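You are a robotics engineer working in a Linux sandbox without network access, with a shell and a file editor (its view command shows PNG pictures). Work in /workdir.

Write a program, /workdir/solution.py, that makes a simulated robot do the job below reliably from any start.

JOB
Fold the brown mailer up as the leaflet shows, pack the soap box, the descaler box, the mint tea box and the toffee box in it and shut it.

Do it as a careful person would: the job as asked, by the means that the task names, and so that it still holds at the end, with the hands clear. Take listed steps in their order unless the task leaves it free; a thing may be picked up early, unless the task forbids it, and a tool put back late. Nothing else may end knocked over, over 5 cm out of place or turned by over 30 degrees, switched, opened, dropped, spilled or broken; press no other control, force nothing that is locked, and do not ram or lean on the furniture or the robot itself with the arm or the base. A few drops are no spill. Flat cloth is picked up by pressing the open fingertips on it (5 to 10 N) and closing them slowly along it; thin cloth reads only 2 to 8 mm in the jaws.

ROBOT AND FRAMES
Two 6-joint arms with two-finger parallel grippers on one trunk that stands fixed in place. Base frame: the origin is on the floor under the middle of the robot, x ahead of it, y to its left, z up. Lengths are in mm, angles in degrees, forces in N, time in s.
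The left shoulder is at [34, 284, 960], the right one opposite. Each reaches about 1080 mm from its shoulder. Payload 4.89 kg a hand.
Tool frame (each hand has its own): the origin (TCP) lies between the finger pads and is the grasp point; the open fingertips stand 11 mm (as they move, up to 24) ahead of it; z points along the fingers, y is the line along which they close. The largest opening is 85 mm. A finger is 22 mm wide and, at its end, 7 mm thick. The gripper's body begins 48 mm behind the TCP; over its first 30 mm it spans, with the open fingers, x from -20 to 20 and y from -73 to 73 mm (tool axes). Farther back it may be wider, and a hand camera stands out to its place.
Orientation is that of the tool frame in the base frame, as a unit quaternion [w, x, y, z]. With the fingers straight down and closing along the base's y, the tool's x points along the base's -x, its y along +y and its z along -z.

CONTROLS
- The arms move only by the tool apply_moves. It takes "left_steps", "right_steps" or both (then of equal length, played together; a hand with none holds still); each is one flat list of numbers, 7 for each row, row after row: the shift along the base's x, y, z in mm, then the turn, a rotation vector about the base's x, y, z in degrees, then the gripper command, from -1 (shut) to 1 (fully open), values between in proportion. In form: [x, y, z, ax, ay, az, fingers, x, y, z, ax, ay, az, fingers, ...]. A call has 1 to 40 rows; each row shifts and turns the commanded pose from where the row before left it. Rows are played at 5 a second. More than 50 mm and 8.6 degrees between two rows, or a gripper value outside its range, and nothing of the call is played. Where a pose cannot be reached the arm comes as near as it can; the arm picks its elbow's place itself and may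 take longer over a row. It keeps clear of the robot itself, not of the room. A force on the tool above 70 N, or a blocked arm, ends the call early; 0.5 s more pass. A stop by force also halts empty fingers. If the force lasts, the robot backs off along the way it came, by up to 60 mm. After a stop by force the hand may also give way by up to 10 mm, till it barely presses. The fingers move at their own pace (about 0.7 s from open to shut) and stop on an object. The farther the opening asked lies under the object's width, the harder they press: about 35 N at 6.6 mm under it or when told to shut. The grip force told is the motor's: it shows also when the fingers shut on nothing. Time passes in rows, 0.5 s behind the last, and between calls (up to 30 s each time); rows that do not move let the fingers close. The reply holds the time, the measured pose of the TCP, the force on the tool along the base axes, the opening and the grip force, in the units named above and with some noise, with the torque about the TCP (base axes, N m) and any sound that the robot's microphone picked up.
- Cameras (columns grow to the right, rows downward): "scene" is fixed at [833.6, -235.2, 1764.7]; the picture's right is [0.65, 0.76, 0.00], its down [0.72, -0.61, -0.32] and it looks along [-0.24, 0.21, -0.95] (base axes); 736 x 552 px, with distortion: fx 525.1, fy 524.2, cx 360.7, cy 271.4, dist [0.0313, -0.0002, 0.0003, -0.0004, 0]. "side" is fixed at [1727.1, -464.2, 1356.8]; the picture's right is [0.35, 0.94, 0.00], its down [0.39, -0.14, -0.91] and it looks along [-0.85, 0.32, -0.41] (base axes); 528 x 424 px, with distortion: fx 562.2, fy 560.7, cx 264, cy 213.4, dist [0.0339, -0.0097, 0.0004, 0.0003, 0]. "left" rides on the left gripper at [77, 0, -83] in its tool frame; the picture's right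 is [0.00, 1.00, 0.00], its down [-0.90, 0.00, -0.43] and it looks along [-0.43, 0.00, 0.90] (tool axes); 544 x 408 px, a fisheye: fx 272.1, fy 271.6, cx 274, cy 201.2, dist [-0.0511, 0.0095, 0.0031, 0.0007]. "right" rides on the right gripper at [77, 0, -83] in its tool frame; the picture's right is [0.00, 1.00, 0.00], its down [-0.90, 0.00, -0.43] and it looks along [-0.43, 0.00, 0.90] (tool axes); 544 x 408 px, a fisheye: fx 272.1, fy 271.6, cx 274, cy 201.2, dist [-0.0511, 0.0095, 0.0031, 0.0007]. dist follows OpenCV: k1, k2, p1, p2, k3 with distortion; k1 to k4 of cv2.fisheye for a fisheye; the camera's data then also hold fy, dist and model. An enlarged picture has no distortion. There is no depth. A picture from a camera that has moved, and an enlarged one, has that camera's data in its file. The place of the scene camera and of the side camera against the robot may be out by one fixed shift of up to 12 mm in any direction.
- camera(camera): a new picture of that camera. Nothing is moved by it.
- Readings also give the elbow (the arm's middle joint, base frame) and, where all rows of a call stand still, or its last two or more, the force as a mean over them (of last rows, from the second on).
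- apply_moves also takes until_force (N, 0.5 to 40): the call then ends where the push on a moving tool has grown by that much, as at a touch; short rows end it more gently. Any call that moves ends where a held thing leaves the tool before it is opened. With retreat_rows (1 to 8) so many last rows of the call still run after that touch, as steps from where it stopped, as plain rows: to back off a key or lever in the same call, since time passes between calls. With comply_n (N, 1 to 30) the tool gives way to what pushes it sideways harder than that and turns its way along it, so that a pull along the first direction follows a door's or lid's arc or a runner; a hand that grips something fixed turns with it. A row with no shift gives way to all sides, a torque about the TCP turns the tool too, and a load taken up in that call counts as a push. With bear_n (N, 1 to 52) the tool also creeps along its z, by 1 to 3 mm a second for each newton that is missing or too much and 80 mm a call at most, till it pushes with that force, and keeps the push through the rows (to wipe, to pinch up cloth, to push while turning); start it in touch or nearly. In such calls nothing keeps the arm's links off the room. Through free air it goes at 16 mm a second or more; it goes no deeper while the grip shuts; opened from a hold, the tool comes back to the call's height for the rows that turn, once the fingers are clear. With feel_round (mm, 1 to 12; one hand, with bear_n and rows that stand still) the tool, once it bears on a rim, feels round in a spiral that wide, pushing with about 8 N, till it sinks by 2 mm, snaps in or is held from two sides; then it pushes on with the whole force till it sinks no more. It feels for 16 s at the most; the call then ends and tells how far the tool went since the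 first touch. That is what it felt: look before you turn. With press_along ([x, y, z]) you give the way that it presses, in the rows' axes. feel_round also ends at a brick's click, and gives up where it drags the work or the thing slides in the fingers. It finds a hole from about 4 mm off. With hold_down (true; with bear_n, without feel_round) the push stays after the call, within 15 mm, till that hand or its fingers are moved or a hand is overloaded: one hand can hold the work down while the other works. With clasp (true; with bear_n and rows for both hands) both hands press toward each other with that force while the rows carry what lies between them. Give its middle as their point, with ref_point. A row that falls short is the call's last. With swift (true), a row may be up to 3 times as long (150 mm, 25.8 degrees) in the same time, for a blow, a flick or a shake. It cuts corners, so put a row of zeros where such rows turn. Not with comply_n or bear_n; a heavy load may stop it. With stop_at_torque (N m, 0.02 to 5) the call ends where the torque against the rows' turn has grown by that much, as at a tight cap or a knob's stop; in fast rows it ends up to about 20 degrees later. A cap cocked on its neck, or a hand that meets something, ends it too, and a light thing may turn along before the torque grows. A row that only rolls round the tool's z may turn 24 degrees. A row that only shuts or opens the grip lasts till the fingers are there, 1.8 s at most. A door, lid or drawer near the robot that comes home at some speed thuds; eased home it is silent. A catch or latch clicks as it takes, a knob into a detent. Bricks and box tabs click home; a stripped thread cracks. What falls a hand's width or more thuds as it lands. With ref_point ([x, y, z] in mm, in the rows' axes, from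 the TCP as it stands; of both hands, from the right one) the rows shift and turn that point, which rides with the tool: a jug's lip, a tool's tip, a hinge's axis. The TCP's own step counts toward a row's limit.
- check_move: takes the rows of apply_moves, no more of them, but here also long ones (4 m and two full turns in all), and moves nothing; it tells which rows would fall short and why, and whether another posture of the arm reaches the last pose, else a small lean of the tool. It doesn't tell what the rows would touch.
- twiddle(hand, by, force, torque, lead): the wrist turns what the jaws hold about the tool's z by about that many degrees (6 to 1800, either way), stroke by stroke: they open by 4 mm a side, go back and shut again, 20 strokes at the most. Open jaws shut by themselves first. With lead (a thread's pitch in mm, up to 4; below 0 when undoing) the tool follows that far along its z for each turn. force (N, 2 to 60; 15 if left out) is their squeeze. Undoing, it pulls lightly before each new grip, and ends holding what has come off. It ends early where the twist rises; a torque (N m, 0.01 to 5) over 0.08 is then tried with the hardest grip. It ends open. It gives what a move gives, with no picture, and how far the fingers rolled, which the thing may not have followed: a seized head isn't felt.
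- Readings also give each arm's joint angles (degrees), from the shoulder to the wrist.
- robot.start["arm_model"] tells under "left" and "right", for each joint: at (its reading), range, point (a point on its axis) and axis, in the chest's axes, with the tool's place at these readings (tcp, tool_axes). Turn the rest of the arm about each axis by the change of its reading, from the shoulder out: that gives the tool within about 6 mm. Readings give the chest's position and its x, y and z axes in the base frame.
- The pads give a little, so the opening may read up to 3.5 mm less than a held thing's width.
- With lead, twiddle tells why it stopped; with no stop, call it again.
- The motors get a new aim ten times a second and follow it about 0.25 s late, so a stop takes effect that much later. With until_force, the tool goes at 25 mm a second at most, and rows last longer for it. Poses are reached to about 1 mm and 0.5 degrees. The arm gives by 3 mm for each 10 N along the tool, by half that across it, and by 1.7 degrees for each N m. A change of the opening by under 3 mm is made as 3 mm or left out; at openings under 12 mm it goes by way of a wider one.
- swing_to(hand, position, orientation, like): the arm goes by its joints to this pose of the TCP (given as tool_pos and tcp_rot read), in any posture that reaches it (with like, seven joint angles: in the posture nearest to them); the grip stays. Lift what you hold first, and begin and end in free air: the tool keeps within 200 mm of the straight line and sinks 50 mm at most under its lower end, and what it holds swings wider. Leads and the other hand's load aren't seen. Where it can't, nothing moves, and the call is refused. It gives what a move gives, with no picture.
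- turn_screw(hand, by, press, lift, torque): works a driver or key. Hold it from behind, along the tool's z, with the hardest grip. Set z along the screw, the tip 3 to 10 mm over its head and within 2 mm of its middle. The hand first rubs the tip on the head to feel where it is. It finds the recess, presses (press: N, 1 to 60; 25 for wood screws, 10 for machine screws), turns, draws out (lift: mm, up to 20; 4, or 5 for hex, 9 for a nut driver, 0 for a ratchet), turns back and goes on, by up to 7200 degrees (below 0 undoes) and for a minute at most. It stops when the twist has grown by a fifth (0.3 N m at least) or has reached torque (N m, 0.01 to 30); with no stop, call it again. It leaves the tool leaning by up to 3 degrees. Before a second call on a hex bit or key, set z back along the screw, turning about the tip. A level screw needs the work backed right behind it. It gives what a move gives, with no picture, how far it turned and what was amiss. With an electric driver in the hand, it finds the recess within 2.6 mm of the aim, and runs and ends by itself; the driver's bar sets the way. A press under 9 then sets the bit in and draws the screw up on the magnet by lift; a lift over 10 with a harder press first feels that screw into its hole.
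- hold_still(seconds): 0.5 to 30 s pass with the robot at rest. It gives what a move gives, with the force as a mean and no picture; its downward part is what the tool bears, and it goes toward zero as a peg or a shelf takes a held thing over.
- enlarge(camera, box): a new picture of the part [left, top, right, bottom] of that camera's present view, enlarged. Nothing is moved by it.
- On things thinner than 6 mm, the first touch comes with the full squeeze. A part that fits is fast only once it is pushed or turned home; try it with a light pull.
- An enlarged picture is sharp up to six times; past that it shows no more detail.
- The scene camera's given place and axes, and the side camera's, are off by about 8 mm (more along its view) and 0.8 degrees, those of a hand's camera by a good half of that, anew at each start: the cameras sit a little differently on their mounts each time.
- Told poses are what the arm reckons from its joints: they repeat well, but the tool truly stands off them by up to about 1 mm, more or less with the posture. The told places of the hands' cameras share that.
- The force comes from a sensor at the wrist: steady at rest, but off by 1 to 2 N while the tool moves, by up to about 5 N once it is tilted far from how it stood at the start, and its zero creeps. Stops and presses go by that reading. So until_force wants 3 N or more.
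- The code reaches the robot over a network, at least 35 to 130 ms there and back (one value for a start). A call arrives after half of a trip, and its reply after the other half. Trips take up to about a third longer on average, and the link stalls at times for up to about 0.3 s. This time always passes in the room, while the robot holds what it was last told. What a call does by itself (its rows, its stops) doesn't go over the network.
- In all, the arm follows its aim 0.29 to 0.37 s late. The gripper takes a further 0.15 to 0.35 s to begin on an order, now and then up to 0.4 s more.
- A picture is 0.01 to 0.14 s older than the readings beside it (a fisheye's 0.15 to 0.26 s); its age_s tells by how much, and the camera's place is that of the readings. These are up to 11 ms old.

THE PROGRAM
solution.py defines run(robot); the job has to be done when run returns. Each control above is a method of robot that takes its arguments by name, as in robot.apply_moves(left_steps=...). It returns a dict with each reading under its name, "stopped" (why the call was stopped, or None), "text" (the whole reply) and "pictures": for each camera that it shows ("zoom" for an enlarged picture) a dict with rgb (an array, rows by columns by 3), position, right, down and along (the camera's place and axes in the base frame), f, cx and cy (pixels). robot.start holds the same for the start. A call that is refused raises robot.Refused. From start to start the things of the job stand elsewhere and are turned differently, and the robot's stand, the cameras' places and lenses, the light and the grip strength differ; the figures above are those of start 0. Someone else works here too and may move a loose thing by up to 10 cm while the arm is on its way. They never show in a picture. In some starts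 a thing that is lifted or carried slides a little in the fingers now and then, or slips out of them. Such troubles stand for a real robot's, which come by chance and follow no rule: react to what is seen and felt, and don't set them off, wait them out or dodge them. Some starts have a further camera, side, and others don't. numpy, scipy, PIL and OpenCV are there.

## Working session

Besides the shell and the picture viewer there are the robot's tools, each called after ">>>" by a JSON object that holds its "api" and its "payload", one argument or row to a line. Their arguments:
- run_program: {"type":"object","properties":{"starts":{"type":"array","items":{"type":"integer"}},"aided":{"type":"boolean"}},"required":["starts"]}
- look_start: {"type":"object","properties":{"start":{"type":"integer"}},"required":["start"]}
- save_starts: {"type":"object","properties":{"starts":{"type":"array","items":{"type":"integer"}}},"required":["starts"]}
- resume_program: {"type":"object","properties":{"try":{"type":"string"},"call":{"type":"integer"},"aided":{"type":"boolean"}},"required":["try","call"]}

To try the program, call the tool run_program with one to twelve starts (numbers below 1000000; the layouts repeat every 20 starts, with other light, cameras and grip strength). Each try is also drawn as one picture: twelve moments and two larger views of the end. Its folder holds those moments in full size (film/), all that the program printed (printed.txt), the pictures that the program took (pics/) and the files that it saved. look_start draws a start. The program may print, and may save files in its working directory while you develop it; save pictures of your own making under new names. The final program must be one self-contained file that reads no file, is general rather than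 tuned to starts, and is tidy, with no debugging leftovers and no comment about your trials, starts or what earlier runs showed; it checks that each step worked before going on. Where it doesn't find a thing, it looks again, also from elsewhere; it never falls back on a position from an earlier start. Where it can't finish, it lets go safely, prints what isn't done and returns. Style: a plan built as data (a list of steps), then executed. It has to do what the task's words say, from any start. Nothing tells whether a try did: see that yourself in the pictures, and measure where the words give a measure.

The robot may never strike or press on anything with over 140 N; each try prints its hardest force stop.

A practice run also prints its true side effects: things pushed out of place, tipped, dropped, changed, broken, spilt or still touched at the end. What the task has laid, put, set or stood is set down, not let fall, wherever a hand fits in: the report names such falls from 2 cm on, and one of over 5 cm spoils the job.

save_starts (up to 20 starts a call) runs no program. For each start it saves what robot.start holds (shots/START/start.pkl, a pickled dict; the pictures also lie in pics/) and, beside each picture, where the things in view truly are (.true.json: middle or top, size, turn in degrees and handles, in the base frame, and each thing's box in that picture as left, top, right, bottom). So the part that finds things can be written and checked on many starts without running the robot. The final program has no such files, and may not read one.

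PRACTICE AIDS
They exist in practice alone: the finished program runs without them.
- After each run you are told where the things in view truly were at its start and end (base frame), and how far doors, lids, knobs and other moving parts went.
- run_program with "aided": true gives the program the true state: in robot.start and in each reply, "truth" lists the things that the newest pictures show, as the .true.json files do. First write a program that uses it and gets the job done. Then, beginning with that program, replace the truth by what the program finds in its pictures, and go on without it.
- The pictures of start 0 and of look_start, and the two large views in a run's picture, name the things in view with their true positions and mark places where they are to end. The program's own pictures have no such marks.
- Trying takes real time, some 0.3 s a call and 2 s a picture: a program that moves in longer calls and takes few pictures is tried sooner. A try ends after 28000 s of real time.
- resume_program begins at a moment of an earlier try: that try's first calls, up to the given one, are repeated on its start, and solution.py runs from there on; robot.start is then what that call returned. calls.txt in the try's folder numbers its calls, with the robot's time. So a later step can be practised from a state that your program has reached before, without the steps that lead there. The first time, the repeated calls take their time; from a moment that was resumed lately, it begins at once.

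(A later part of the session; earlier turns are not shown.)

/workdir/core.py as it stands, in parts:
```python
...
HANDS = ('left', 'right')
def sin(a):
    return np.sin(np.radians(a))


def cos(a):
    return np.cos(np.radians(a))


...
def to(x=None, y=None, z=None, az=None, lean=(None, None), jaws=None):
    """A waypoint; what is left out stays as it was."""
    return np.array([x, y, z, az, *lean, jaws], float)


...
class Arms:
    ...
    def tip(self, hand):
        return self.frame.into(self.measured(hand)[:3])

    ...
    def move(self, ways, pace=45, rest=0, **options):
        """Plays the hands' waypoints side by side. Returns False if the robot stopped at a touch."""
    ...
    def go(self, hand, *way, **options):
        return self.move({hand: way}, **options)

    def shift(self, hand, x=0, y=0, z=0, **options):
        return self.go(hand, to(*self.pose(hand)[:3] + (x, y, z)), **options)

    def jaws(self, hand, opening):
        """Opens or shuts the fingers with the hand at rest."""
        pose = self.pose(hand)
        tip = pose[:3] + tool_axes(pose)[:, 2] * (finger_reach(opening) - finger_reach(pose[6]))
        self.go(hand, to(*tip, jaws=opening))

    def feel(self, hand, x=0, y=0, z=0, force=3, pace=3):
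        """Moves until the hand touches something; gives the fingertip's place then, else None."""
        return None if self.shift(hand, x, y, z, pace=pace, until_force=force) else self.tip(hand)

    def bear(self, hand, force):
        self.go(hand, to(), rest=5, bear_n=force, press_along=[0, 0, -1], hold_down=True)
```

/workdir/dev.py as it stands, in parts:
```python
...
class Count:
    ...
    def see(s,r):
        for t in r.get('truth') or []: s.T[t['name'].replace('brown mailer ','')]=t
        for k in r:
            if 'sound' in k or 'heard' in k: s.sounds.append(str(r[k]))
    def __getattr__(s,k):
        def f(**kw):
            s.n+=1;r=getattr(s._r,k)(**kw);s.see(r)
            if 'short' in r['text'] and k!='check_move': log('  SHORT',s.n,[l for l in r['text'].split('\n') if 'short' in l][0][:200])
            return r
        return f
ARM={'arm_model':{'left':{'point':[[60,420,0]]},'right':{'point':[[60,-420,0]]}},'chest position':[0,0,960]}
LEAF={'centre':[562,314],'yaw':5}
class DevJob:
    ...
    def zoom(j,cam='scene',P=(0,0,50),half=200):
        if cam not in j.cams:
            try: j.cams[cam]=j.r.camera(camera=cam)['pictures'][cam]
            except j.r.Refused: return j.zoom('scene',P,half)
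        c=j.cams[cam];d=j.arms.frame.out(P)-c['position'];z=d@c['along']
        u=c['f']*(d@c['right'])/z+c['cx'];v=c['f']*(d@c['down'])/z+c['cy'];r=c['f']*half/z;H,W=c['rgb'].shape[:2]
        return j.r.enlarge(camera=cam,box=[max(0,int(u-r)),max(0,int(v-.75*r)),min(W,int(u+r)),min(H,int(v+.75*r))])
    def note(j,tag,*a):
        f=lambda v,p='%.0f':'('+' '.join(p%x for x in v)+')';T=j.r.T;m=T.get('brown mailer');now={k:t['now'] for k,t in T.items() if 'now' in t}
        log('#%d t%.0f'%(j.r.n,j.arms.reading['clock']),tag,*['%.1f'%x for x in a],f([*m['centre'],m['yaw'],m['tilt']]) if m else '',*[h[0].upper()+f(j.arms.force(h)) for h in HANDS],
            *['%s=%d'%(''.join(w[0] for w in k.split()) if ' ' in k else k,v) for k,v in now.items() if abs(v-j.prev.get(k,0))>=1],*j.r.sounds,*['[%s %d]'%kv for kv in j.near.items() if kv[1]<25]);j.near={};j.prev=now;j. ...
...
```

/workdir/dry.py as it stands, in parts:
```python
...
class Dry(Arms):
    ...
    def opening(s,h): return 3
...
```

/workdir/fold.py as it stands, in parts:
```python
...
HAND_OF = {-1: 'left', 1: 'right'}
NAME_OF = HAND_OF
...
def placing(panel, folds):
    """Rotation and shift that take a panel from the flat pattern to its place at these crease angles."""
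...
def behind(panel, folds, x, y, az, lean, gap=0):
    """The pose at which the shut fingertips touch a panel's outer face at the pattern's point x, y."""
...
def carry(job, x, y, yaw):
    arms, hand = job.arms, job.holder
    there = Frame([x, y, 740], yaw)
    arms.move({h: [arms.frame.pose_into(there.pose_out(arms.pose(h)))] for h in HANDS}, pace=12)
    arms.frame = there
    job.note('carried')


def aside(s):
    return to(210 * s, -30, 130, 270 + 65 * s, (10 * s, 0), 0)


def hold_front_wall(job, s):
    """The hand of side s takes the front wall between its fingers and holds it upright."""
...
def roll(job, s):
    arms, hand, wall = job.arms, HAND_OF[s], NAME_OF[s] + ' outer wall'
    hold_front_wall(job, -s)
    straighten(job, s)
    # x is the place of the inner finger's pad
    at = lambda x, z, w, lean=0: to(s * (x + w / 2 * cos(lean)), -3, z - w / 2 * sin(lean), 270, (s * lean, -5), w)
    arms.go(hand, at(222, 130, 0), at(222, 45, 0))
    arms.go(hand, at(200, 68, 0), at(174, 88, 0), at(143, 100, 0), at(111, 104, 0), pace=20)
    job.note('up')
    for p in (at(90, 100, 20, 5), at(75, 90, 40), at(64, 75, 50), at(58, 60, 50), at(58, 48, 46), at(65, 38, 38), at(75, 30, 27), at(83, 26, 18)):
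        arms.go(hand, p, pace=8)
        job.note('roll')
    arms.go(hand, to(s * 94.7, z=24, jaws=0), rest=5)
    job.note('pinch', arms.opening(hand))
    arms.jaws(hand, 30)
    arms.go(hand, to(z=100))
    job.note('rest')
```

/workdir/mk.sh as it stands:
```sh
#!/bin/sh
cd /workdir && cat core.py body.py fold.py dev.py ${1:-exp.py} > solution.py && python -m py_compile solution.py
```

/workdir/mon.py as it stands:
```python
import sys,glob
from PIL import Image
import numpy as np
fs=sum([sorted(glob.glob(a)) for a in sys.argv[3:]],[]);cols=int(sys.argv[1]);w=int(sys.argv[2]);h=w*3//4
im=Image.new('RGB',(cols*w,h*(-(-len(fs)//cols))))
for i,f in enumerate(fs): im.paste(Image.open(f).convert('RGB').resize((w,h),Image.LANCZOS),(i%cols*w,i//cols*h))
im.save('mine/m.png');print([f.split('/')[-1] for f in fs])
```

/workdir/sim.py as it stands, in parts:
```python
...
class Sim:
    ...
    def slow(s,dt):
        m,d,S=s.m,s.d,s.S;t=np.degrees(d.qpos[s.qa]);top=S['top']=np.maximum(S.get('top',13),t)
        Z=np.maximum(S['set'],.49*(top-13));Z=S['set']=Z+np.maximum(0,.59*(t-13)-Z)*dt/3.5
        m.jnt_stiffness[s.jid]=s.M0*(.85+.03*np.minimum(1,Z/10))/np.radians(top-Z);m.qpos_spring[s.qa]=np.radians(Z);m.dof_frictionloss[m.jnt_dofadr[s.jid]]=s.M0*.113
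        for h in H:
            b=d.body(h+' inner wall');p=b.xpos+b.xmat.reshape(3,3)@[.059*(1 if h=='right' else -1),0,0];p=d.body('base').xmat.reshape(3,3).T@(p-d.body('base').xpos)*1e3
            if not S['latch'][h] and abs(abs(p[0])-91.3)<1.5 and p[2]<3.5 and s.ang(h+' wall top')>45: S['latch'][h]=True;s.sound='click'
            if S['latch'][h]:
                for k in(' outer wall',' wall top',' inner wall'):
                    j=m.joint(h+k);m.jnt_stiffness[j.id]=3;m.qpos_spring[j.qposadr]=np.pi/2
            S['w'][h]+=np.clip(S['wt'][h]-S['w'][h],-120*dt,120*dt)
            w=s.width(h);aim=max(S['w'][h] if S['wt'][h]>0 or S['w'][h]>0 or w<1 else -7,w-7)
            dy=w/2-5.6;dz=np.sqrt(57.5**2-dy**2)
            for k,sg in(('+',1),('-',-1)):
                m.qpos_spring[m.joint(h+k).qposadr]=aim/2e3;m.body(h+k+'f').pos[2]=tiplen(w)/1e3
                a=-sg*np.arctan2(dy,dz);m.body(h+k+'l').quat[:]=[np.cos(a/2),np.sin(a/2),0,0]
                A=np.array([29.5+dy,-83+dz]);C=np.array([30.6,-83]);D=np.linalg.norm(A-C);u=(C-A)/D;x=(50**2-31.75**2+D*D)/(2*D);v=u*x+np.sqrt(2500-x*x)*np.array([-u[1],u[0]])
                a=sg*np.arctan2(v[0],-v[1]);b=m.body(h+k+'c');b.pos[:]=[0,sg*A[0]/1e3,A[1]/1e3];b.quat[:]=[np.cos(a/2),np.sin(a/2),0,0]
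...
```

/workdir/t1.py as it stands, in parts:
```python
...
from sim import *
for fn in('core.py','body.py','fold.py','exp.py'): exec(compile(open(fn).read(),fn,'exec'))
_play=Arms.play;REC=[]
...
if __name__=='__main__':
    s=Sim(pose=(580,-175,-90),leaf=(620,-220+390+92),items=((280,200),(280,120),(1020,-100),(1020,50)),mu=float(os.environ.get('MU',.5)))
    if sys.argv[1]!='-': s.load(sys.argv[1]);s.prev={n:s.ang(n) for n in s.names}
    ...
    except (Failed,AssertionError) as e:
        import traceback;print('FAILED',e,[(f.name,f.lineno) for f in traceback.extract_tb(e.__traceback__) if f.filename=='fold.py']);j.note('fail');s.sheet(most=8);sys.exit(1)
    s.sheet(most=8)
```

>>> {"api": "resume_program", "payload": {
  "try": "023_start0",
  "call": 108,
  "aided": true
}}

```text
start 0: the program ran to its end; ended at 284 s after 12 calls; force stops 0; side effects: welcome front is still touched; picture: runs/025_start0/film.png
truly, at the start (base frame, mm): brown mailer middle [632.0, -95.0, 741.0], turned -5.0 degrees; soap box middle [433.0, 116.0, 749.0], turned 87.0 degrees; brown mailer inside top [632.0, -91.0, 743.0], turned -5.0 degrees; descaler box middle [303.0, 104.0, 748.0], turned 34.0 degrees; mint tea box middle [987.0, -96.0, 749.0], turned 14.0 degrees; toffee box middle [829.0, 18.0, 748.0], turned -130.0 degrees; leaflet middle [562.0, 314.0, 873.0], turned 5.0 degrees; brown mailer tuck flap middle [657.0, 166.0, 741.0], turned to -0.0 degrees (shut 90.0, open 0.0); brown mailer left lid wing middle [540.0, 93.0, 741.0], turned to 0.0 degrees (shut 90.0, open 0.0); brown mailer front wall middle [623.0, -184.0, 741.0], turned to 0.0 degrees (shut 90.0, open 0.0); brown mailer right front ear middle [744.0, -194.0, 741.0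], turned to -0.0 degrees (shut 90.0, open 0.0); brown mailer lid middle [649.0, 82.0, 741.0], turned to -0.0 degrees (shut 90.0, open 0.0); brown mailer left front ear middle [503.0, -171.0, 741.0], turned to -0.0 degrees (shut 90.0, open 0.0); brown mailer left back ear middle [519.0, 4.0, 741.0], turned to 0.0 degrees (shut 90.0, open 0.0); brown mailer back wall middle [640.0, -6.0, 741.0], turned to -0.0 degrees (shut 90.0, open 0.0); brown mailer right outer wall middle [760.0, -107.0, 741.0], turned to -0.0 degrees (shut 90.0, open 0.0)
truly, at the end (base frame, mm): brown mailer middle [580.0, -195.0, 742.0], turned -90.0 degrees; soap box middle [433.0, 116.0, 749.0], turned 87.0 degrees; brown mailer inside top [584.0, -195.0, 743.0], turned -90.0 degrees; descaler box middle [303.0, 104.0, 748.0], turned 34.0 degrees; mint tea box middle [987.0, -96.0, 749.0], turned 14.0 degrees; toffee box middle [836.0, 16.0, 748.0], turned -121.0 degrees; brown mailer left inner wall middle [581.0, -104.0, 775.0], turned to 102.4 degrees (shut 90.0, open 0.0); brown mailer left outer wall middle [581.0, -97.0, 773.0], turned to 89.7 degrees (shut 90.0, open 0.0); brown mailer left wall top middle [581.0, -100.0, 804.0], turned to 76.7 degrees (shut 90.0, open 0.0); brown mailer left front ear middle [548.0, -100.0, 772.0], turned to 89.5 degrees (shut 90.0, open 0.0); brown mailer right front ear middle [547.0, -292.0, 771.0], turned to 86.4 degrees (shut 90.0, open 0.0); brown mailer front wall middle [521.0, -195.0, 773.0], turned to 89.8 degrees (shut 90.0, open 0.0); brown mailer right outer wall middle [580.0, -315.0, 764.0], turned to 45.0 degrees (shut 90.0, open 0.0); brown mailer right wall top middle [580.0, -339.0, 788.0], turned to 1.3 degrees (shut 90.0,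 open 0.0); brown mailer right back ear middle [616.0, -293.0, 773.0], turned to 83.5 degrees (shut 90.0, open 0.0); brown mailer left lid wing middle [648.0, -86.0, 861.0], turned to 1.4 degrees (shut 90.0, open 0.0)
truly, parts that move: brown mailer tuck flap turns from 90 (shut) to 0 (open) degrees: -0 at the start, -0 to -0 on the way, -0 at the end; brown mailer left lid wing turns from 90 (shut) to 0 (open) degrees: 0 at the start, 0 to 1.5 on the way, 1.4 at the end; brown mailer front wall turns from 90 (shut) to 0 (open) degrees: 0 at the start, 0 to 90.1 on the way, 89.8 at the end; brown mailer right front ear turns from 90 (shut) to 0 (open) degrees: -0 at the start, -0 to 86.8 on the way, 86.4 at the end; brown mailer lid turns from 90 (shut) to 0 (open) degrees: -0 at the start, -0 to 1.4 on the way, 1.4 at the end; brown mailer left front ear turns from 90 (shut) to 0 (open) degrees: -0 at the start, -0 to 90.1 on the way, 89.5 at the end; brown mailer left back ear turns from 90 (shut) to 0 (open) degrees: 0 at the start, 0 to 90.3 on the way, 89.5 at the end; brown mailer back wall turns from 90 (shut) to 0 (open) degrees: -0 at the start, -0 to 85.1 on the way, 84.8 at the end
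```

```bash
cd /workdir && cat runs/025*/log.txt
```

```text
#0 t269 start -83.7 -3.0 38.2 38.4 (580 -195 742 -90 0) L(1 -0 2) R(-0 0 -2) lwt=95 liw=37 low=90 lfe=89 rfe=86 lbe=89 fw=90 row=45 rwt=1 llw=1
#1 t270 a -85.4 -3.1 21.2 35.6 (580 -195 742 -90 0) L(1 -1 2) R(-1 -0 -2) lwt=98 liw=52 rbe=83
#2 t271 b -89.2 -3.4 15.8 35.6 (580 -195 742 -90 0) L(1 0 2) R(-1 0 -2) liw=59
#3 t273 c -90.3 -3.0 15.9 29.2 (581 -194 742 -90 0) L(3 -1 1) R(-3 1 -1) lwt=95 liw=66 low=89
#4 t274 c -92.4 -3.1 17.3 21.2 (581 -194 742 -90 1) L(2 -1 -0) R(-2 1 -0) lwt=78 liw=90
#5 t276 c -93.3 -3.0 18.8 16.0 (581 -194 743 -90 1) L(3 -1 -1) R(-3 1 -1) lwt=72 liw=100
#6 t278 c -94.7 -2.7 19.6 10.4 (581 -195 743 -90 1) L(1 -1 -3) R(-1 1 1) lwt=69 liw=109
#7 t280 pinch -94.8 -2.8 19.7 9.2 (581 -195 744 -90 1) L(-0 -1 -3) R(0 -0 2) lwt=70
#9 t281 down -94.7 -2.7 17.1 9.2 (580 -196 742 -90 0) L(-0 -1 0) R(0 -0 -1)
#10 t282 loose -94.8 -2.7 16.7 14.0 (580 -195 742 -90 0) L(-0 -1 -1) R(-0 -0 -0) lwt=76 liw=103
#11 t284 open -94.8 -2.8 17.5 30.0 (580 -195 742 -90 0) L(-0 -1 -1) R(-0 -1 -0)
```

```bash
cd /workdir && python - <<'E'
s=open('dev.py').read()
s=s.replace("""        for k in r:
            if 'sound' in k or 'heard' in k: s.sounds.append(str(r[k]))
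""","""        for l in r['text'].split('\\n'):
            if re.search('sound|heard|click|thud|microph',l): s.sounds.append('<'+l[:120]+'>')
""")
open('dev.py','w').write(s)
s=open('fold.py').read()
a=s.index("    for p in (at(90, 100, 20, 5)")
s=s[:a]+'''    arms.go(hand, at(90, 100, 20, 5), at(75, 90, 40), at(64, 75, 50), at(58, 60, 50), at(58, 48, 46), at(65, 38, 38), pace=8)
    job.note('over')
    arms.go(hand, at(68, 20, 34, -3), at(72, 14, 34, -7), pace=8)
    job.note('down')
    arms.go(hand, at(77, 15, 28, -6), to(), at(82, 17, 22, -4), to(), at(86, 19, 16, -2), to(), at(90, 20, 10), to(), to(s * 94.7, jaws=0), pace=2, rest=3)
    job.note('pinch', arms.opening(hand))
    arms.shift(hand, z=-3)
    arms.jaws(hand, 20)
    job.note('loose')
    arms.go(hand, to(z=85), to(jaws=0), rest=3)
    job.note('top', *arms.feel(hand, z=-25))
    for force in (8, 16, 25):
        arms.bear(hand, force)
        job.note('press', *arms.tip(hand))
    arms.go(hand, to(z=100))
    job.note('rest')
'''
open('fold.py','w').write(s)
E
cat > exp.py <<'E'
def exp(j):
    arms=j.arms;s=-1;hand='left';job=j
    arms.go(hand, to(z=85), to(jaws=0), rest=3)
    job.note('top', *arms.feel(hand, z=-25))
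    for force in (8, 16, 25):
        arms.bear(hand, force)
        job.note('press', *arms.tip(hand))
    arms.go(hand, to(z=100))
    job.note('rest')
    hold_front_wall(j,-1);carry(j,580,-120,-90);roll(j,1);arms.go('right',aside(1));j.zoom()
E
./mk.sh
```

```text
(no output)
```

>>> {"api": "resume_program", "payload": {
  "try": "025_start0",
  "call": 119,
  "aided": true
}}

```text
start 0: the program ran to its end; ended at 353 s after 32 calls; force stops 0; side effects: welcome front is still touched; picture: runs/026_start0/film.png
truly, at the start (base frame, mm): brown mailer middle [632.0, -95.0, 741.0], turned -5.0 degrees; soap box middle [433.0, 116.0, 749.0], turned 87.0 degrees; brown mailer inside top [632.0, -91.0, 743.0], turned -5.0 degrees; descaler box middle [303.0, 104.0, 748.0], turned 34.0 degrees; mint tea box middle [987.0, -96.0, 749.0], turned 14.0 degrees; toffee box middle [829.0, 18.0, 748.0], turned -130.0 degrees; leaflet middle [562.0, 314.0, 873.0], turned 5.0 degrees; brown mailer tuck flap middle [657.0, 166.0, 741.0], turned to -0.0 degrees (shut 90.0, open 0.0); brown mailer left lid wing middle [540.0, 93.0, 741.0], turned to 0.0 degrees (shut 90.0, open 0.0); brown mailer front wall middle [623.0, -184.0, 741.0], turned to 0.0 degrees (shut 90.0, open 0.0); brown mailer right front ear middle [744.0, -194.0, 741.0], turned to -0.0 degrees (shut 90.0, open 0.0); brown mailer lid middle [649.0, 82.0, 741.0], turned to -0.0 degrees (shut 90.0, open 0.0); brown mailer left front ear middle [503.0, -171.0, 741.0], turned to -0.0 degrees (shut 90.0, open 0.0); brown mailer left back ear middle [519.0, 4.0, 741.0], turned to 0.0 degrees (shut 90.0, open 0.0); brown mailer back wall middle [640.0, -6.0, 741.0], turned to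 -0.0 degrees (shut 90.0, open 0.0); brown mailer right outer wall middle [760.0, -107.0, 741.0], turned to -0.0 degrees (shut 90.0, open 0.0)
truly, at the end (base frame, mm): brown mailer middle [580.0, -119.0, 742.0], turned -90.0 degrees; soap box middle [433.0, 116.0, 749.0], turned 87.0 degrees; brown mailer inside top [584.0, -119.0, 743.0], turned -90.0 degrees; descaler box middle [303.0, 104.0, 748.0], turned 34.0 degrees; mint tea box middle [987.0, -96.0, 749.0], turned 14.0 degrees; toffee box middle [836.0, 16.0, 748.0], turned -121.0 degrees; brown mailer left front ear middle [548.0, -24.0, 771.0], turned to 89.5 degrees (shut 90.0, open 0.0); brown mailer left wall top middle [581.0, -24.0, 803.0], turned to 90.3 degrees (shut 90.0, open 0.0); brown mailer left inner wall middle [581.0, -28.0, 772.0], turned to 89.0 degrees (shut 90.0, open 0.0); brown mailer left outer wall middle [581.0, -21.0, 772.0], turned to 89.5 degrees (shut 90.0, open 0.0); brown mailer front wall middle [521.0, -119.0, 772.0], turned to 90.0 degrees (shut 90.0, open 0.0); brown mailer back wall middle [639.0, -120.0, 772.0], turned to 89.6 degrees (shut 90.0, open 0.0); brown mailer left lid wing middle [639.0, -10.0, 861.0], turned to 1.3 degrees (shut 90.0, open 0.0); brown mailer right lid wing middle [638.0, -229.0, 861.0], turned to 1.3 degrees (shut 90.0, open 0.0); brown mailer lid middle [639.0, -120.0, 860.0], turned to 1.2 degrees (shut 90.0, open 0.0); brown mailer right wall top middle [579.0, -215.0, 803.0], turned to 90.4 degrees (shut 90.0, open 0.0)
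truly, parts that move: brown mailer tuck flap turns from 90 (shut) to 0 (open) degrees: -0 at the start, -0 to -0 on the way, -0 at the end; brown mailer left lid wing turns from 90 (shut) to 0 (open) degrees: 0 at the start, 0 to 1.5 on the way, 1.3 at the end; brown mailer front wall turns from 90 (shut) to 0 (open) degrees: 0 at the start, 0 to 90.2 on the way, 90 at the end; brown mailer right front ear turns from 90 (shut) to 0 (open) degrees: -0 at the start, -0 to 90 on the way, 89.5 at the end; brown mailer lid turns from 90 (shut) to 0 (open) degrees: -0 at the start, -0 to 1.4 on the way, 1.2 at the end; brown mailer left front ear turns from 90 (shut) to 0 (open) degrees: -0 at the start, -0 to 90 on the way, 89.5 at the end; brown mailer left back ear turns from 90 (shut) to 0 (open) degrees: 0 at the start, 0 to 0 on the way, 0 at the end; brown mailer back wall turns from 90 (shut) to 0 (open) degrees: -0 at the start, -0 to 89.6 on the way, 89.6 at the end
```

```bash
cd /workdir && cat runs/026*/log.txt; tail -1 runs/026*/calls.txt; python mon.py 1 736 'runs/026*/pics/*m.png'
```

```text
#2 t289 top -94.4 -3.1 65.9 (580 -195 742 -90 0) L(-0 0 0) R(-0 -0 -1) liw=98 low=89 lwt=80 lfe=89 rfe=86 fw=90 row=44 rwt=1 rbe=83 llw=1 <heard: click, click>
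#3 t291 press -94.6 -2.9 65.2 (580 -196 742 -90 0) L(-1 -3 8) R(-0 0 -1)
#4 t293 press -94.1 -2.8 64.7 (580 -196 742 -90 0) L(-0 -2 16) R(-1 1 -2) liw=95 lwt=83
#5 t295 press -93.4 -2.7 63.8 (580 -196 742 -90 0) L(-1 -4 24) R(-1 1 -2) liw=88 lwt=91
#6 t296 rest (580 -195 742 -90 0) L(-0 -0 -1) R(-0 -1 -1) lwt=90
#10 t307 held (580 -196 742 -90 0) L(-0 -1 -1) R(-0 -0 -1) riw=1 bw=87
#11 t309 carried (580 -119 742 -90 0) L(1 -0 0) R(0 -1 -0) lid=1
#14 t316 nudged (579 -119 742 -90 0) L(-0 -1 -0) R(0 0 -1) bw=89
#16 t323 up (580 -119 742 -90 0) L(-1 -1 -0) R(1 -0 -1) rfe=89 row=87 rwt=3 rbe=89 riw=3
#17 t326 over (580 -119 742 -90 0) L(1 -0 0) R(-1 -1 3) row=90 rwt=99 riw=30
#18 t329 down (580 -120 742 -90 0) L(1 0 -0) R(-2 0 1) riw=59
#21 t335 pinch 9.6 (580 -120 742 -90 0) L(1 -1 -1) R(-2 -0 -1) rwt=81 riw=98 <heard: click, click>
#23 t337 loose (580 -119 742 -90 0) L(-1 -0 -1) R(-1 -1 -1) riw=97
#25 t343 top 95.1 -2.9 65.4 (580 -119 742 -90 0) L(-0 -0 -1) R(0 -0 0)
#26 t345 press 94.9 -2.9 64.9 (580 -119 742 -90 0) L(-1 -0 -1) R(1 -1 7)
#27 t347 press 94.3 -2.9 64.7 (580 -119 742 -90 0) L(-0 0 -1) R(0 -3 16) rwt=83 riw=96
#28 t349 press 94.4 -3.0 64.1 (580 -119 742 -90 0) L(0 1 -1) R(-0 -6 26) rwt=90 riw=88
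#29 t350 rest (580 -119 742 -90 0) L(0 -1 -1) R(-1 -1 -1)
151 352.7 s enlarge
['193_zoom.png']
```

View /workdir/mine/m.png

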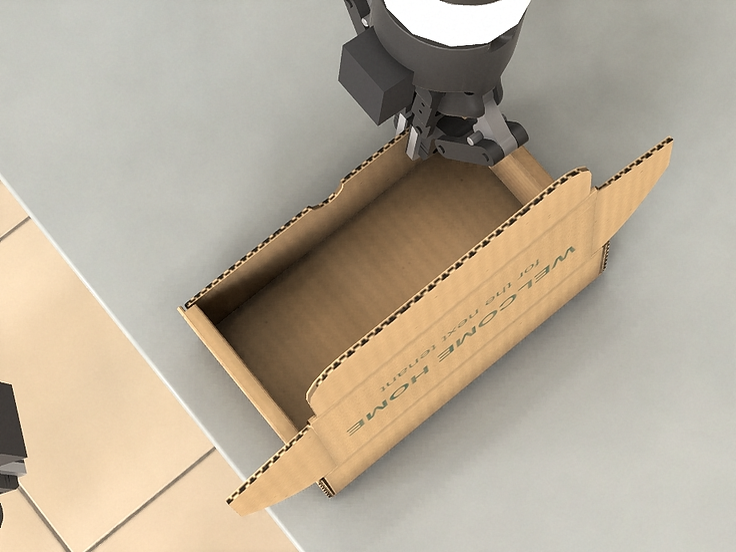

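```bash
cd /workdir
cat > shut.py <<'E'


# ---------------------------------------------------------------- shutting

TRAY = {'front wall': 90, 'back wall': 90}


def wing(job, s):
    arms, hand, panel = job.arms, HAND_OF[s], NAME_OF[s] + ' lid wing'
    hold_front_wall(job, -s)

    def push(a, gap=0):
        lean = np.interp(a, (90, 150), (14, 22))
        az = 270 + s * np.interp(a, (0, 90, 160), (130, 80, 30))
        return behind(panel, {**TRAY, 'lid': 8 * cos(a) * (a > 5), panel: a}, s * 123, 162, az, (s * lean * sin(a), lean * cos(a)), gap)
    first = push(0, 12)
    arms.go(hand, to(z=130), to(190 * s, 20, 130, first[3], (0, 8), 0), to(y=first[1] + 15), first)
    arms.go(hand, *map(push, range(15, 151, 15)), push(156), pace=15, rest=35)
    job.note('over')
    arms.go(hand, *map(push, range(140, 69, -10)), pace=15)
    arms.go(hand, to(170 * s))
    job.note('rest')


def tuck(job):
    arms = job.arms
    hold_front_wall(job, -1)

    def grip(a, jaws=6, out=12):
        lid = -13 * min(1, a / 85)
        axes, shift = placing('tuck flap', {**TRAY, 'lid': lid, 'tuck flap': a})
        return to(*shift + axes @ [40, 234.7 + out, 0], 360, (0, -a - lid), jaws)
    arms.go('right', to(z=260), grip(0, 40, 80), grip(0, 40), grip(0, 0), rest=3)
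    job.note('pinch', arms.opening('right'))
    arms.go('right', *[grip(a, 0) for a in np.linspace(0, 85, 13)], rest=25)
    job.note('over')
    arms.go('right', *[grip(a, 0) for a in (78, 70, 62, 54)], grip(46, 30), rest=3)
    arms.go('right', grip(46, 30, 80), to(z=260, lean=(0, 0)))
    job.note('rest')


def astride(gape, bend, jaws=58):
    """Upright open fingers, one on the lid and one on the tuck flap, which give them these angles."""
    fall = bend - gape
    ridge = np.array([59 - 114.7 * cos(gape), 62.5 + 114.7 * sin(gape)]) + 2.2 * np.array([sin((gape - fall) / 2), cos((gape - fall) / 2)])
    down = jaws * sin(gape) / sin(bend)
    return to(15, ridge[0] - down * cos(fall) + jaws / 2, ridge[1] - down * sin(fall), 360, (0, 0), jaws)


def shut_lid(job):
    arms = job.arms
    arms.jaws('left', 24)
    arms.go('left', to(z=100))
    job.holder = None
    arms.go('left', to(-103, -10, 100, 180, (-24, 0), 0), to(z=74))
    arms.feel('left', z=-16, force=4)
    arms.bear('left', 15)
    job.note('held', *arms.tip('left'))
    tip = lambda gape: to(15, 59 - 100 * cos(gape) + 1.5 * sin(gape) + 42.5, 62.5 + 100 * sin(gape) + 1.5 * cos(gape), 360, (0, 0), 85) - (0, 85, 0, 0, 0, 0, 0)
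    arms.go('right', tip(100) + (0, 0, 90, 0, 0, 0, 0), tip(100))
    arms.go('right', *map(tip, range(90, 33, -8)), pace=15)
    job.note('tipped')
    arms.go('right', astride(34, 55), rest=3)
    job.note('astride')
    arms.go('right', *[astride(34, b) for b in range(60, 111, 5)], pace=5)
    job.note('bent')
    arms.go('right', *[astride(g, b) for g, b in ((30, 110), (26, 110), (22, 108), (18, 103))], pace=3)
    job.note('in')
    arms.go('right', *[astride(g, b) for g, b in ((14, 99), (10, 96), (6, 93), (3, 91))], pace=3)
    job.note('down')
    arms.go('right', to(y=-66, z=66), pace=5)
    arms.feel('right', z=-6, force=4)
    arms.bear('right', 10)
    arms.go('right', to(), rest=39)
    job.note('pressed', *arms.tip('right'))
    arms.shift('right', z=20, pace=2)
    arms.move({hand: [to(z=130)] for hand in HANDS})
    job.note('free')
E
sed -i 's/fold.py dev.py/fold.py shut.py dev.py/' mk.sh; sed -i "s/'fold.py','exp.py'/'fold.py','shut.py'/; s/f.filename=='fold.py'/f.filename in('fold.py','shut.py')/" t1.py; sed -i "s/'fold.py')/'fold.py','shut.py')/" dry.py
python t1.py d e 'carry(j,580,-100,-90);wing(j,1);wing(j,-1);tuck(j)' && python t1.py e f 'shut_lid(j)' 0,10,900; python dry.py 'wing(j,1);wing(j,-1);tuck(j);shut_lid(j)' '[(x,e,D) for e in(-380,-176) for x,D in((520,110),(560,110),(600,110))]'
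```

```text
carried  t=255 (580 -100 -90) bw=82 | L>fw:75 | 
over  t=273 (581 -97 -90) lid=-6 rlw=132 | L>fw:87 R+link>rlw:25 R>rlw:6 R+coupler>rlw:6 R+back>rlw:4 R_block>tf:0 | Rblo~tf=-1 Rcou~rlw=-2 Rlin~rlw=-1
rest  t=277 (580 -98 -90) lid=-1 rlw=78 | L>fw:79 R>rlw:1 | Rlin~rlw=3
held  t=285 (580 -98 -90)  | L>fw:72 R>fw:70 | 
over  t=302 (581 -101 -90) lid=-6 llw=130 | R>fw:88 L-link>llw:28 L>llw:6 L-coupler>llw:4 | Lblo~tf=-1 Lcou~llw=-0 Llin~llw=-1 Rpal~rlw=6 Rcou~rlw=3
rest  t=306 (580 -100 -90) lid=-2 llw=74 | R>fw:84 L>llw:1 L+back>llw:1 L+link>llw:0 | Lcou~llw=10 Llin~llw=-0
held  t=314 (580 -100 -90)  | R>fw:70 L>fw:70 | 
pinch 0.0 t=318 (580 -100 -90)  | L>fw:70 | Rcou~tf=5 Rlin~tf=9
over  t=326 (580 -100 -90)  | L>fw:71 | 
rest  t=331 (580 -100 -90)  | L>fw:70 | 
held -103.0 -11.1 60.4 t=338 (580 -102 -88) fw=87 lid=1 | L>lwt:16 | lleaf=19
tipped  t=341 (582 -105 -86) bw=86 lid=10 tf=97 | L>lwt:15 R-coupler>tf:16 L>low:8 | lleaf=19 Rcou~tf=-2 Rlin~tf=6 Llin~llw=8
astride  t=343 (582 -106 -86) bw=82 lid=0 tf=51 | L>low:6 | lleaf=19
bent  t=346 (582 -106 -86)  | L>low:6 | lleaf=19 Rcou~tf=8
in  t=348 (582 -106 -86)  | L>low:0 | lleaf=19
down  t=350 (582 -106 -86)  | L>low:0 | lleaf=19
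pressed 15.0 -66.0 36.0 t=364 (583 -106 -85)  | L>low:0 | lleaf=19
free  t=368 (583 -106 -85)  | L>low:0 | lleaf=19
                       (520,-380,110)    (560,-380,110)    (600,-380,110)    (520,-176,110)    (560,-176,110)    (600,-176,110)   
wing(j,1)                                                                                                                         
wing(j,-1)                                                 l18                                                                    
tuck(j)                b23                                                                                                        
shut_lid(j)                                                                                                                       
```

View /workdir/mine/sim.png

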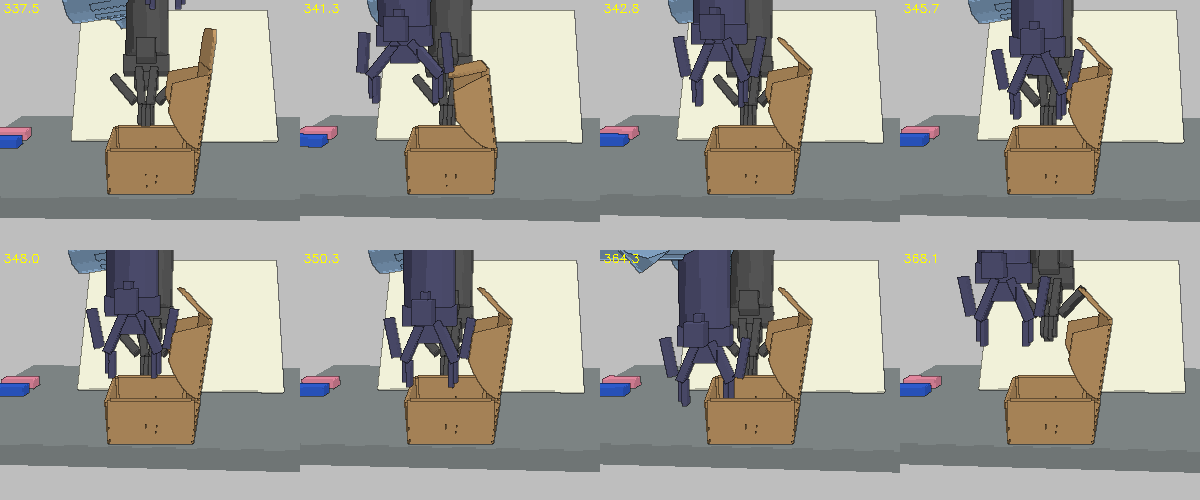

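```bash
cd /workdir && python - <<'E'
s=open('sim.py').read()
s=s.replace("""            S['w'][h]+=np.clip""","""            if all(S['latch'].values()):
                for k in('front wall','back wall'):
                    j=m.joint(k);m.jnt_stiffness[j.id]=8;m.qpos_spring[j.qposadr]=np.pi/2
            S['w'][h]+=np.clip""")
open('sim.py','w').write(s)
E
python t1.py d d2 'carry(j,580,-100,-90)'; python t1.py d2 e 's.film=5;s.look=(70,40,120);s.span=.13;wing(j,1);s.frames=s.frames[2:10]' -10,20,900
```

```text
carried  t=255 (580 -100 -90)  | L>fw:73 | 
over  t=273 (581 -98 -90) lid=-6 rlw=149 | L>fw:87 R+coupler>rlw:0 R>rlw:3 R_block>tf:0 | Rblo~tf=-1 Rcou~rlw=0 Rlin~rlw=4
rest  t=277 (580 -98 -90) lid=-1 rlw=88 | L>fw:78 R>rlw:2 | Rblo~tf=8 Rlin~rlw=5
```

View /workdir/mine/sim.png

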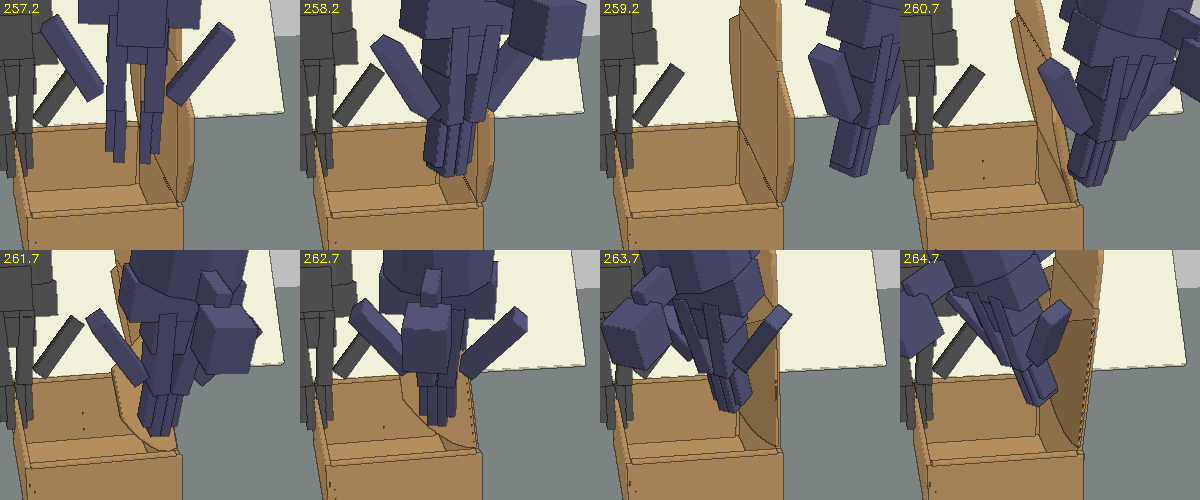

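```bash
cd /workdir && sed -i 's/(90, 150), (14, 22))/(90, 160), (14, 27))/; s/push(156), pace/push(162), pace/; s/(130, 80, 30))/(130, 80, 24))/' shut.py && python t1.py d2 e 'wing(j,1);wing(j,-1);tuck(j)' && python t1.py e f 's.span=.2;shut_lid(j)' 0,10,900
```

```text
over  t=273 (581 -99 -90) lid=-7 rlw=155 | L>fw:86 R+coupler>rlw:0 R>rlw:3 | Rblo~tf=-1 Rcou~rlw=0 Rlin~rlw=4
rest  t=278 (580 -99 -90) lid=-1 rlw=92 | L>fw:77 R>rlw:1 | Rblo~tf=8 Rlin~rlw=6
held  t=286 (580 -99 -90)  | L>fw:73 R>fw:71 | Rcou~rlw=0
over  t=302 (581 -100 -90) lid=-7 llw=155 | R>fw:91 L-coupler>llw:0 L>llw:3 R-coupler>rlw:2 | Lblo~tf=1 Lcou~llw=0 Llin~llw=4 Rcou~rlw=-1
rest  t=307 (580 -100 -90) lid=-1 llw=92 | R>fw:77 L>llw:1 | Lblo~tf=7 Llin~llw=5 Rcou~rlw=3
held  t=315 (580 -100 -90)  | R>fw:75 L>fw:73 | Lcou~llw=-0 Rcou~rlw=0
pinch 1.9 t=319 (580 -100 -90)  | L>fw:80 R>tf:103 | Rlin~tf=1 Lcou~llw=2
over  t=327 (581 -100 -90) lid=-5 tf=78 | L>fw:92 R>tf:170 R-link>tf:13 R>lid:11 R+link>tf:12 | Rlin~tf=-0 Lcou~llw=1
rest  t=331 (580 -100 -90) lid=-1 tf=42 | L>fw:80 R>lid:30 R>tf:88 | Rlin~tf=1 Lcou~llw=3
held -103.0 -11.1 60.8 t=338 (580 -101 -89) lid=1 | L>lwt:16 | lleaf=19 Lcou~llw=-0
tipped  t=342 (578 -104 -89) lid=54 | L>lwt:14 R>lid:2 | lleaf=19
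astride  t=344 (600 -105 -89) bw=89 lid=63 tf=23 | R>lid:30 R>tf:36 L>low:14 | lleaf=19
bent  t=347 (635 -95 -80) lid=76 tf=9 | R>lid:7 R>tf:12 L>low:7 L>lwt:2 | lleaf=19
in  t=349 (636 -95 -80) bw=90 lid=81 tf=3 | R>lid:5 R>tf:11 L>low:6 L>lwt:1 | lleaf=19
down  t=351 (636 -96 -80) lid=87 tf=32 | R>lid:1 R>tf:4 L>low:5 L>lwt:0 | lleaf=19
pressed 15.0 -66.2 38.0 t=365 (637 -97 -80) tf=49 | R>lid:2 L>low:5 R>tf:1 | lleaf=19
free  t=369 (638 -96 -79) lid=53 tf=43 | R>tf:1 L>low:0 | lleaf=19
```

View /workdir/mine/sim.png

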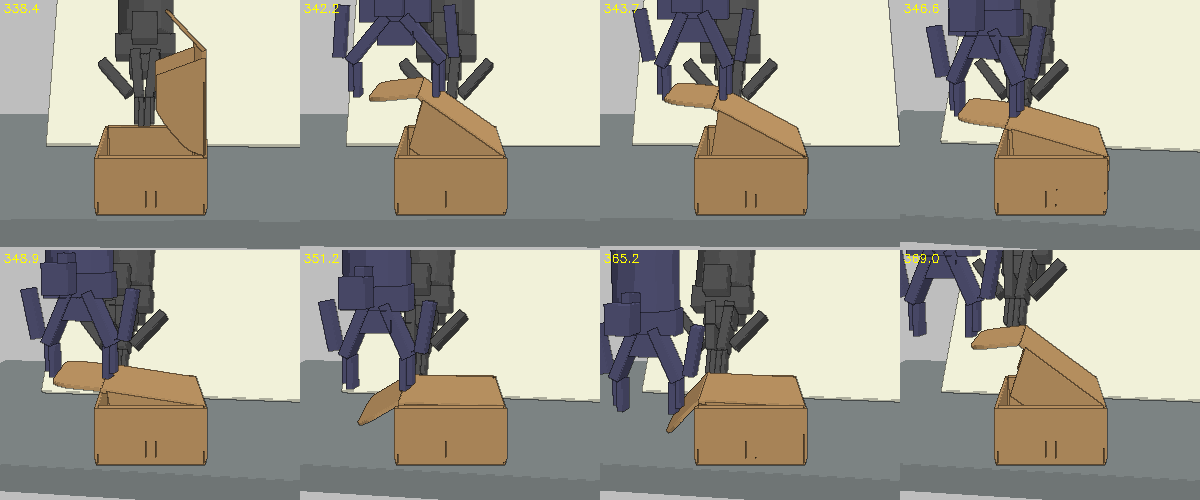

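```bash
cd /workdir && python - <<'E'
s=open('shut.py').read()
a=s.index("def astride");b=s.index("def shut_lid")
s=s[:a]+'''def astride(gape, bend, out=35, jaws=58):
    """Open fingers, one on the lid and one that far out on the tuck flap, which give them these angles."""
    fall = bend - gape
    ridge = np.array([59 - 114.7 * cos(gape), 62.5 + 114.7 * sin(gape)]) + 2.2 * np.array([sin((gape - fall) / 2), cos((gape - fall) / 2)])
    front = ridge - out * np.array([cos(fall), sin(fall)])
    back = ridge + (np.sqrt(jaws ** 2 - (out * sin(bend)) ** 2) - out * cos(bend)) * np.array([cos(gape), -sin(gape)])
    return to(15, *(front + back) / 2, 360, (0, np.degrees(np.arcsin((front[1] - back[1]) / jaws))), jaws)


'''+s[b:]
s=s.replace("""    arms.go('right', astride(34, 55), rest=3)
""","""    arms.go('right', astride(34, 25, 70, 85), astride(34, 25, 35), pace=10, rest=3)
""").replace("range(60, 111, 5)], pace=5)","range(30, 81, 5)], pace=5)\n    job.note('half')\n    arms.go('right', *[astride(34, b) for b in range(80, 111, 5)], pace=5)")
s=s.replace("astride(g, b) for g, b in ((30, 110), (26, 110), (22, 108), (18, 103))","astride(*p) for p in ((30, 110, 32), (26, 110, 28), (22, 108, 23), (18, 103, 19))")
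s=s.replace("astride(g, b) for g, b in ((14, 99), (10, 96), (6, 93), (3, 91))","astride(*p) for p in ((14, 99, 14), (10, 96, 10), (6, 93, 6), (3, 91, 3))")
open('shut.py','w').write(s)
E
sed -i "s/mu=float(os.environ.get('MU',.5))/mu=float(os.environ.get('MU',.45)),pad=float(os.environ.get('PAD',.7))/" t1.py
PAD=.4 python t1.py e f 's.span=.2;shut_lid(j)' 0,10,900
```

```text
held -103.1 -10.0 46.4 t=338 (578 -106 -89) lid=1 | L>lwt:14 L>low:14 | lleaf=12 Lcou~llw=-0
tipped  t=342 (516 -106 -90) lid=17 tf=63 | L>low:1 R>lid:14 R_palm2>tf:1 R+link>tf:10 | lleaf=12 Rlin~lid=7 Rlin~tf=-1
astride  t=344 (447 -106 -90) lid=7 tf=78 | R>lid:8 R+link>tf:25 L>low:1 R-link>lid:21 R-link>tf:2 | lleaf=12 Rlin~lid=-1 Rlin~tf=-2
half  t=347 (436 -107 -90) lid=12 tf=93 | R>lid:6 R+link>tf:7 R-link>tf:1 R_palm2>tf:3 | lleaf=12 Rlin~lid=-0 Rlin~tf=-2
bent  t=349 (438 -107 -90) tf=95 | R_palm2>tf:3 R>lid:1 | lleaf=12 Rlin~lid=1 Rlin~tf=-1
in  t=352 (404 -105 -91) lid=7 tf=62 | R>lid:1 R_palm2>tf:2 R-link>tf:0 | lleaf=12 Rlin~lid=3 Rlin~tf=-1
down  t=354 (390 -106 -90) tf=60 | R-link>tf:1 | lleaf=12 Rlin~tf=-0
pressed 15.0 -66.0 36.0 t=368 (343 -107 -90) tf=54 | R-link>tf:1 R>tf:0 | lleaf=12 Rlin~tf=-0
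free  t=372 (348 -107 -90) lid=5 tf=52 | R>tf:0 | lleaf=12 Rlin~tf=0
```

View /workdir/mine/sim.png

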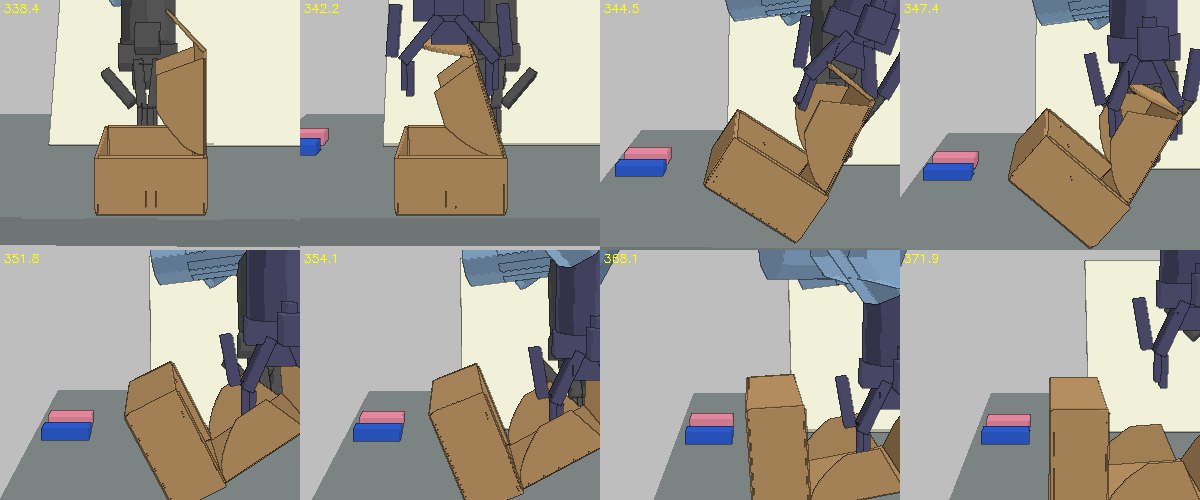

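```bash
cd /workdir && python - <<'E'
s=open('shut.py').read()
s=s.replace("arms.go('left', to(z=100))\n    job.holder","arms.go('left', to(z=75))\n    job.holder").replace("to(-103, -10, 100, 180, (-24, 0), 0), to(z=74))","to(-102, -62, 75, 180, (-13, -6), 0), to(y=-30))")
open('shut.py','w').write(s)
E
PAD=.4 python t1.py e f 's.span=.2;shut_lid(j)' 0,10,900
```

```text
held -102.4 -30.1 63.0 t=338 (581 -100 -89)  | L>lwt:16 | Lcou~llw=-0
tipped  t=342 (576 -104 -93) lid=53 tf=33 | L>lwt:22 R>lid:9 L_block>tf:11 R_palm2>tf:6 | Lblo~tf=-1
astride  t=344 (574 -105 -93) tf=35 | R>lid:1 L>lwt:13 R>tf:0 | 
half  t=347 (577 -107 -93) lid=67 tf=47 | R>lid:0 R>tf:2 L>lwt:12 | 
bent  t=349 (578 -108 -93) lid=73 tf=42 | R>tf:2 L>lwt:11 R>lid:1 L>low:7 | 
in  t=351 (577 -108 -93) lid=81 | R>lid:1 L>low:6 | 
down  t=354 (577 -109 -93) lid=87 tf=39 | R>lid:3 L>low:6 | 
pressed 14.8 -65.6 64.9 t=367 (577 -110 -93) tf=33 | R>lid:11 L>low:7 | 
free  t=371 (577 -110 -93) lid=54 | R>lid:3 | 
```

```bash
cd /workdir && python - <<'E'
s=open('shut.py').read()
a=s.index("def tuck");b=s.index("def astride")
s=s[:a]+'''def tuck(job, most=118):
    arms = job.arms
    hold_front_wall(job, -1)

    def grip(a, lid, jaws=0, out=8):
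        axes, shift = placing('tuck flap', {**TRAY, 'lid': lid, 'tuck flap': a})
        return to(*shift + axes @ [35, 234.7 + out, 0], 360, (0, -a - lid), jaws)
    arms.go('right', to(z=260), grip(0, 0, 40, 80), grip(0, 0, 40), grip(0, 0), rest=3)
    job.note('pinch', arms.opening('right'))
    arms.go('right', *[grip(*p) for p in np.linspace((0, 0), (most, -40), 15)], rest=25)
    job.note('over')
    arms.go('right', *[grip(*p) for p in np.linspace((most, -40), (64, -14), 7)], grip(64, -14, 24), rest=3)
    arms.go('right', grip(64, -14, 24, 80), to(z=260, lean=(0, 0)))
    job.note('rest')


'''+s[b:]
s=s.replace("tip(100) + (0, 0, 90, 0, 0, 0, 0), tip(100))","tip(118) + (0, 0, 100, 0, 0, 0, 0), tip(118))").replace("range(90, 33, -8)","range(114, 33, -8)")
s=s.replace("to(15, 59 - 100 * cos(gape) + 1.5 * sin(gape) + 42.5, 62.5 + 100 * sin(gape) + 1.5 * cos(gape), 360, (0, 0), 85) - (0, 85, 0, 0, 0, 0, 0)","to(15, 59 - 102 * cos(gape) + 1.5 * sin(gape) - 42.5, 62.5 + 102 * sin(gape) + 1.5 * cos(gape), 360, (0, 0), 85)")
s=s.replace("astride(34, 25, 70, 85), astride(34, 25, 35)","astride(34, 40, 70, 85), astride(34, 45, 35)").replace("range(30, 81, 5)","range(50, 81, 5)")
open('shut.py','w').write(s)
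E
python t1.py d2 e 'wing(j,1);wing(j,-1);tuck(j)' | tail -3 && PAD=.4 python t1.py e f 's.span=.2;shut_lid(j)' 0,10,900
cat > exp.py <<'E'
def exp(j):
    wing(j,1);wing(j,-1);j.zoom();tuck(j);j.zoom('side',(0,0,100),150)
E
./mk.sh
```

```text
pinch 2.3 t=319 (580 -100 -90)  | L>fw:72 R>tf:70 | Rlin~tf=1 Lcou~llw=2
over  t=327 (580 -100 -90) lid=-35 tf=116 | L>fw:85 R>tf:164 R+link>tf:1 R-link>tf:11 R>lid:36 | arms=29 Rlin~tf=-0 Lcou~llw=2
rest  t=333 (580 -100 -90) lid=-1 tf=52 | L>fw:79 R>tf:73 R+link>tf:5 R-link>tf:6 R>lid:1 | arms=29 Rlin~tf=-0 Lcou~llw=3
held -102.4 -30.1 63.0 t=339 (581 -99 -90)  | L>lwt:16 | Lcou~llw=-0
tipped  t=344 (576 -104 -92) lid=53 tf=67 | L>lwt:16 R>tf:5 R>lid:2 | Lblo~tf=7
astride  t=346 (573 -106 -94)  | L>lwt:14 R>lid:1 | 
half  t=348 (575 -107 -94) lid=53 tf=90 | R>lid:1 L>lwt:13 R>tf:2 | 
bent  t=350 (583 -106 -90) lid=57 tf=105 | R>tf:3 L>lwt:11 R>lid:3 L>low:9 | 
in  t=353 (583 -107 -90) lid=72 tf=102 | R>lid:4 R>tf:2 L>low:7 | 
down  t=355 (583 -107 -90) lid=86 tf=93 | R>lid:3 L>low:6 | 
pressed 15.1 -65.6 59.8 t=369 (583 -108 -90) lid=92 tf=88 | L>low:6 R>lid:10 | 
free  t=373 (583 -108 -90)  | R>lid:4 L>low:0 | 
```

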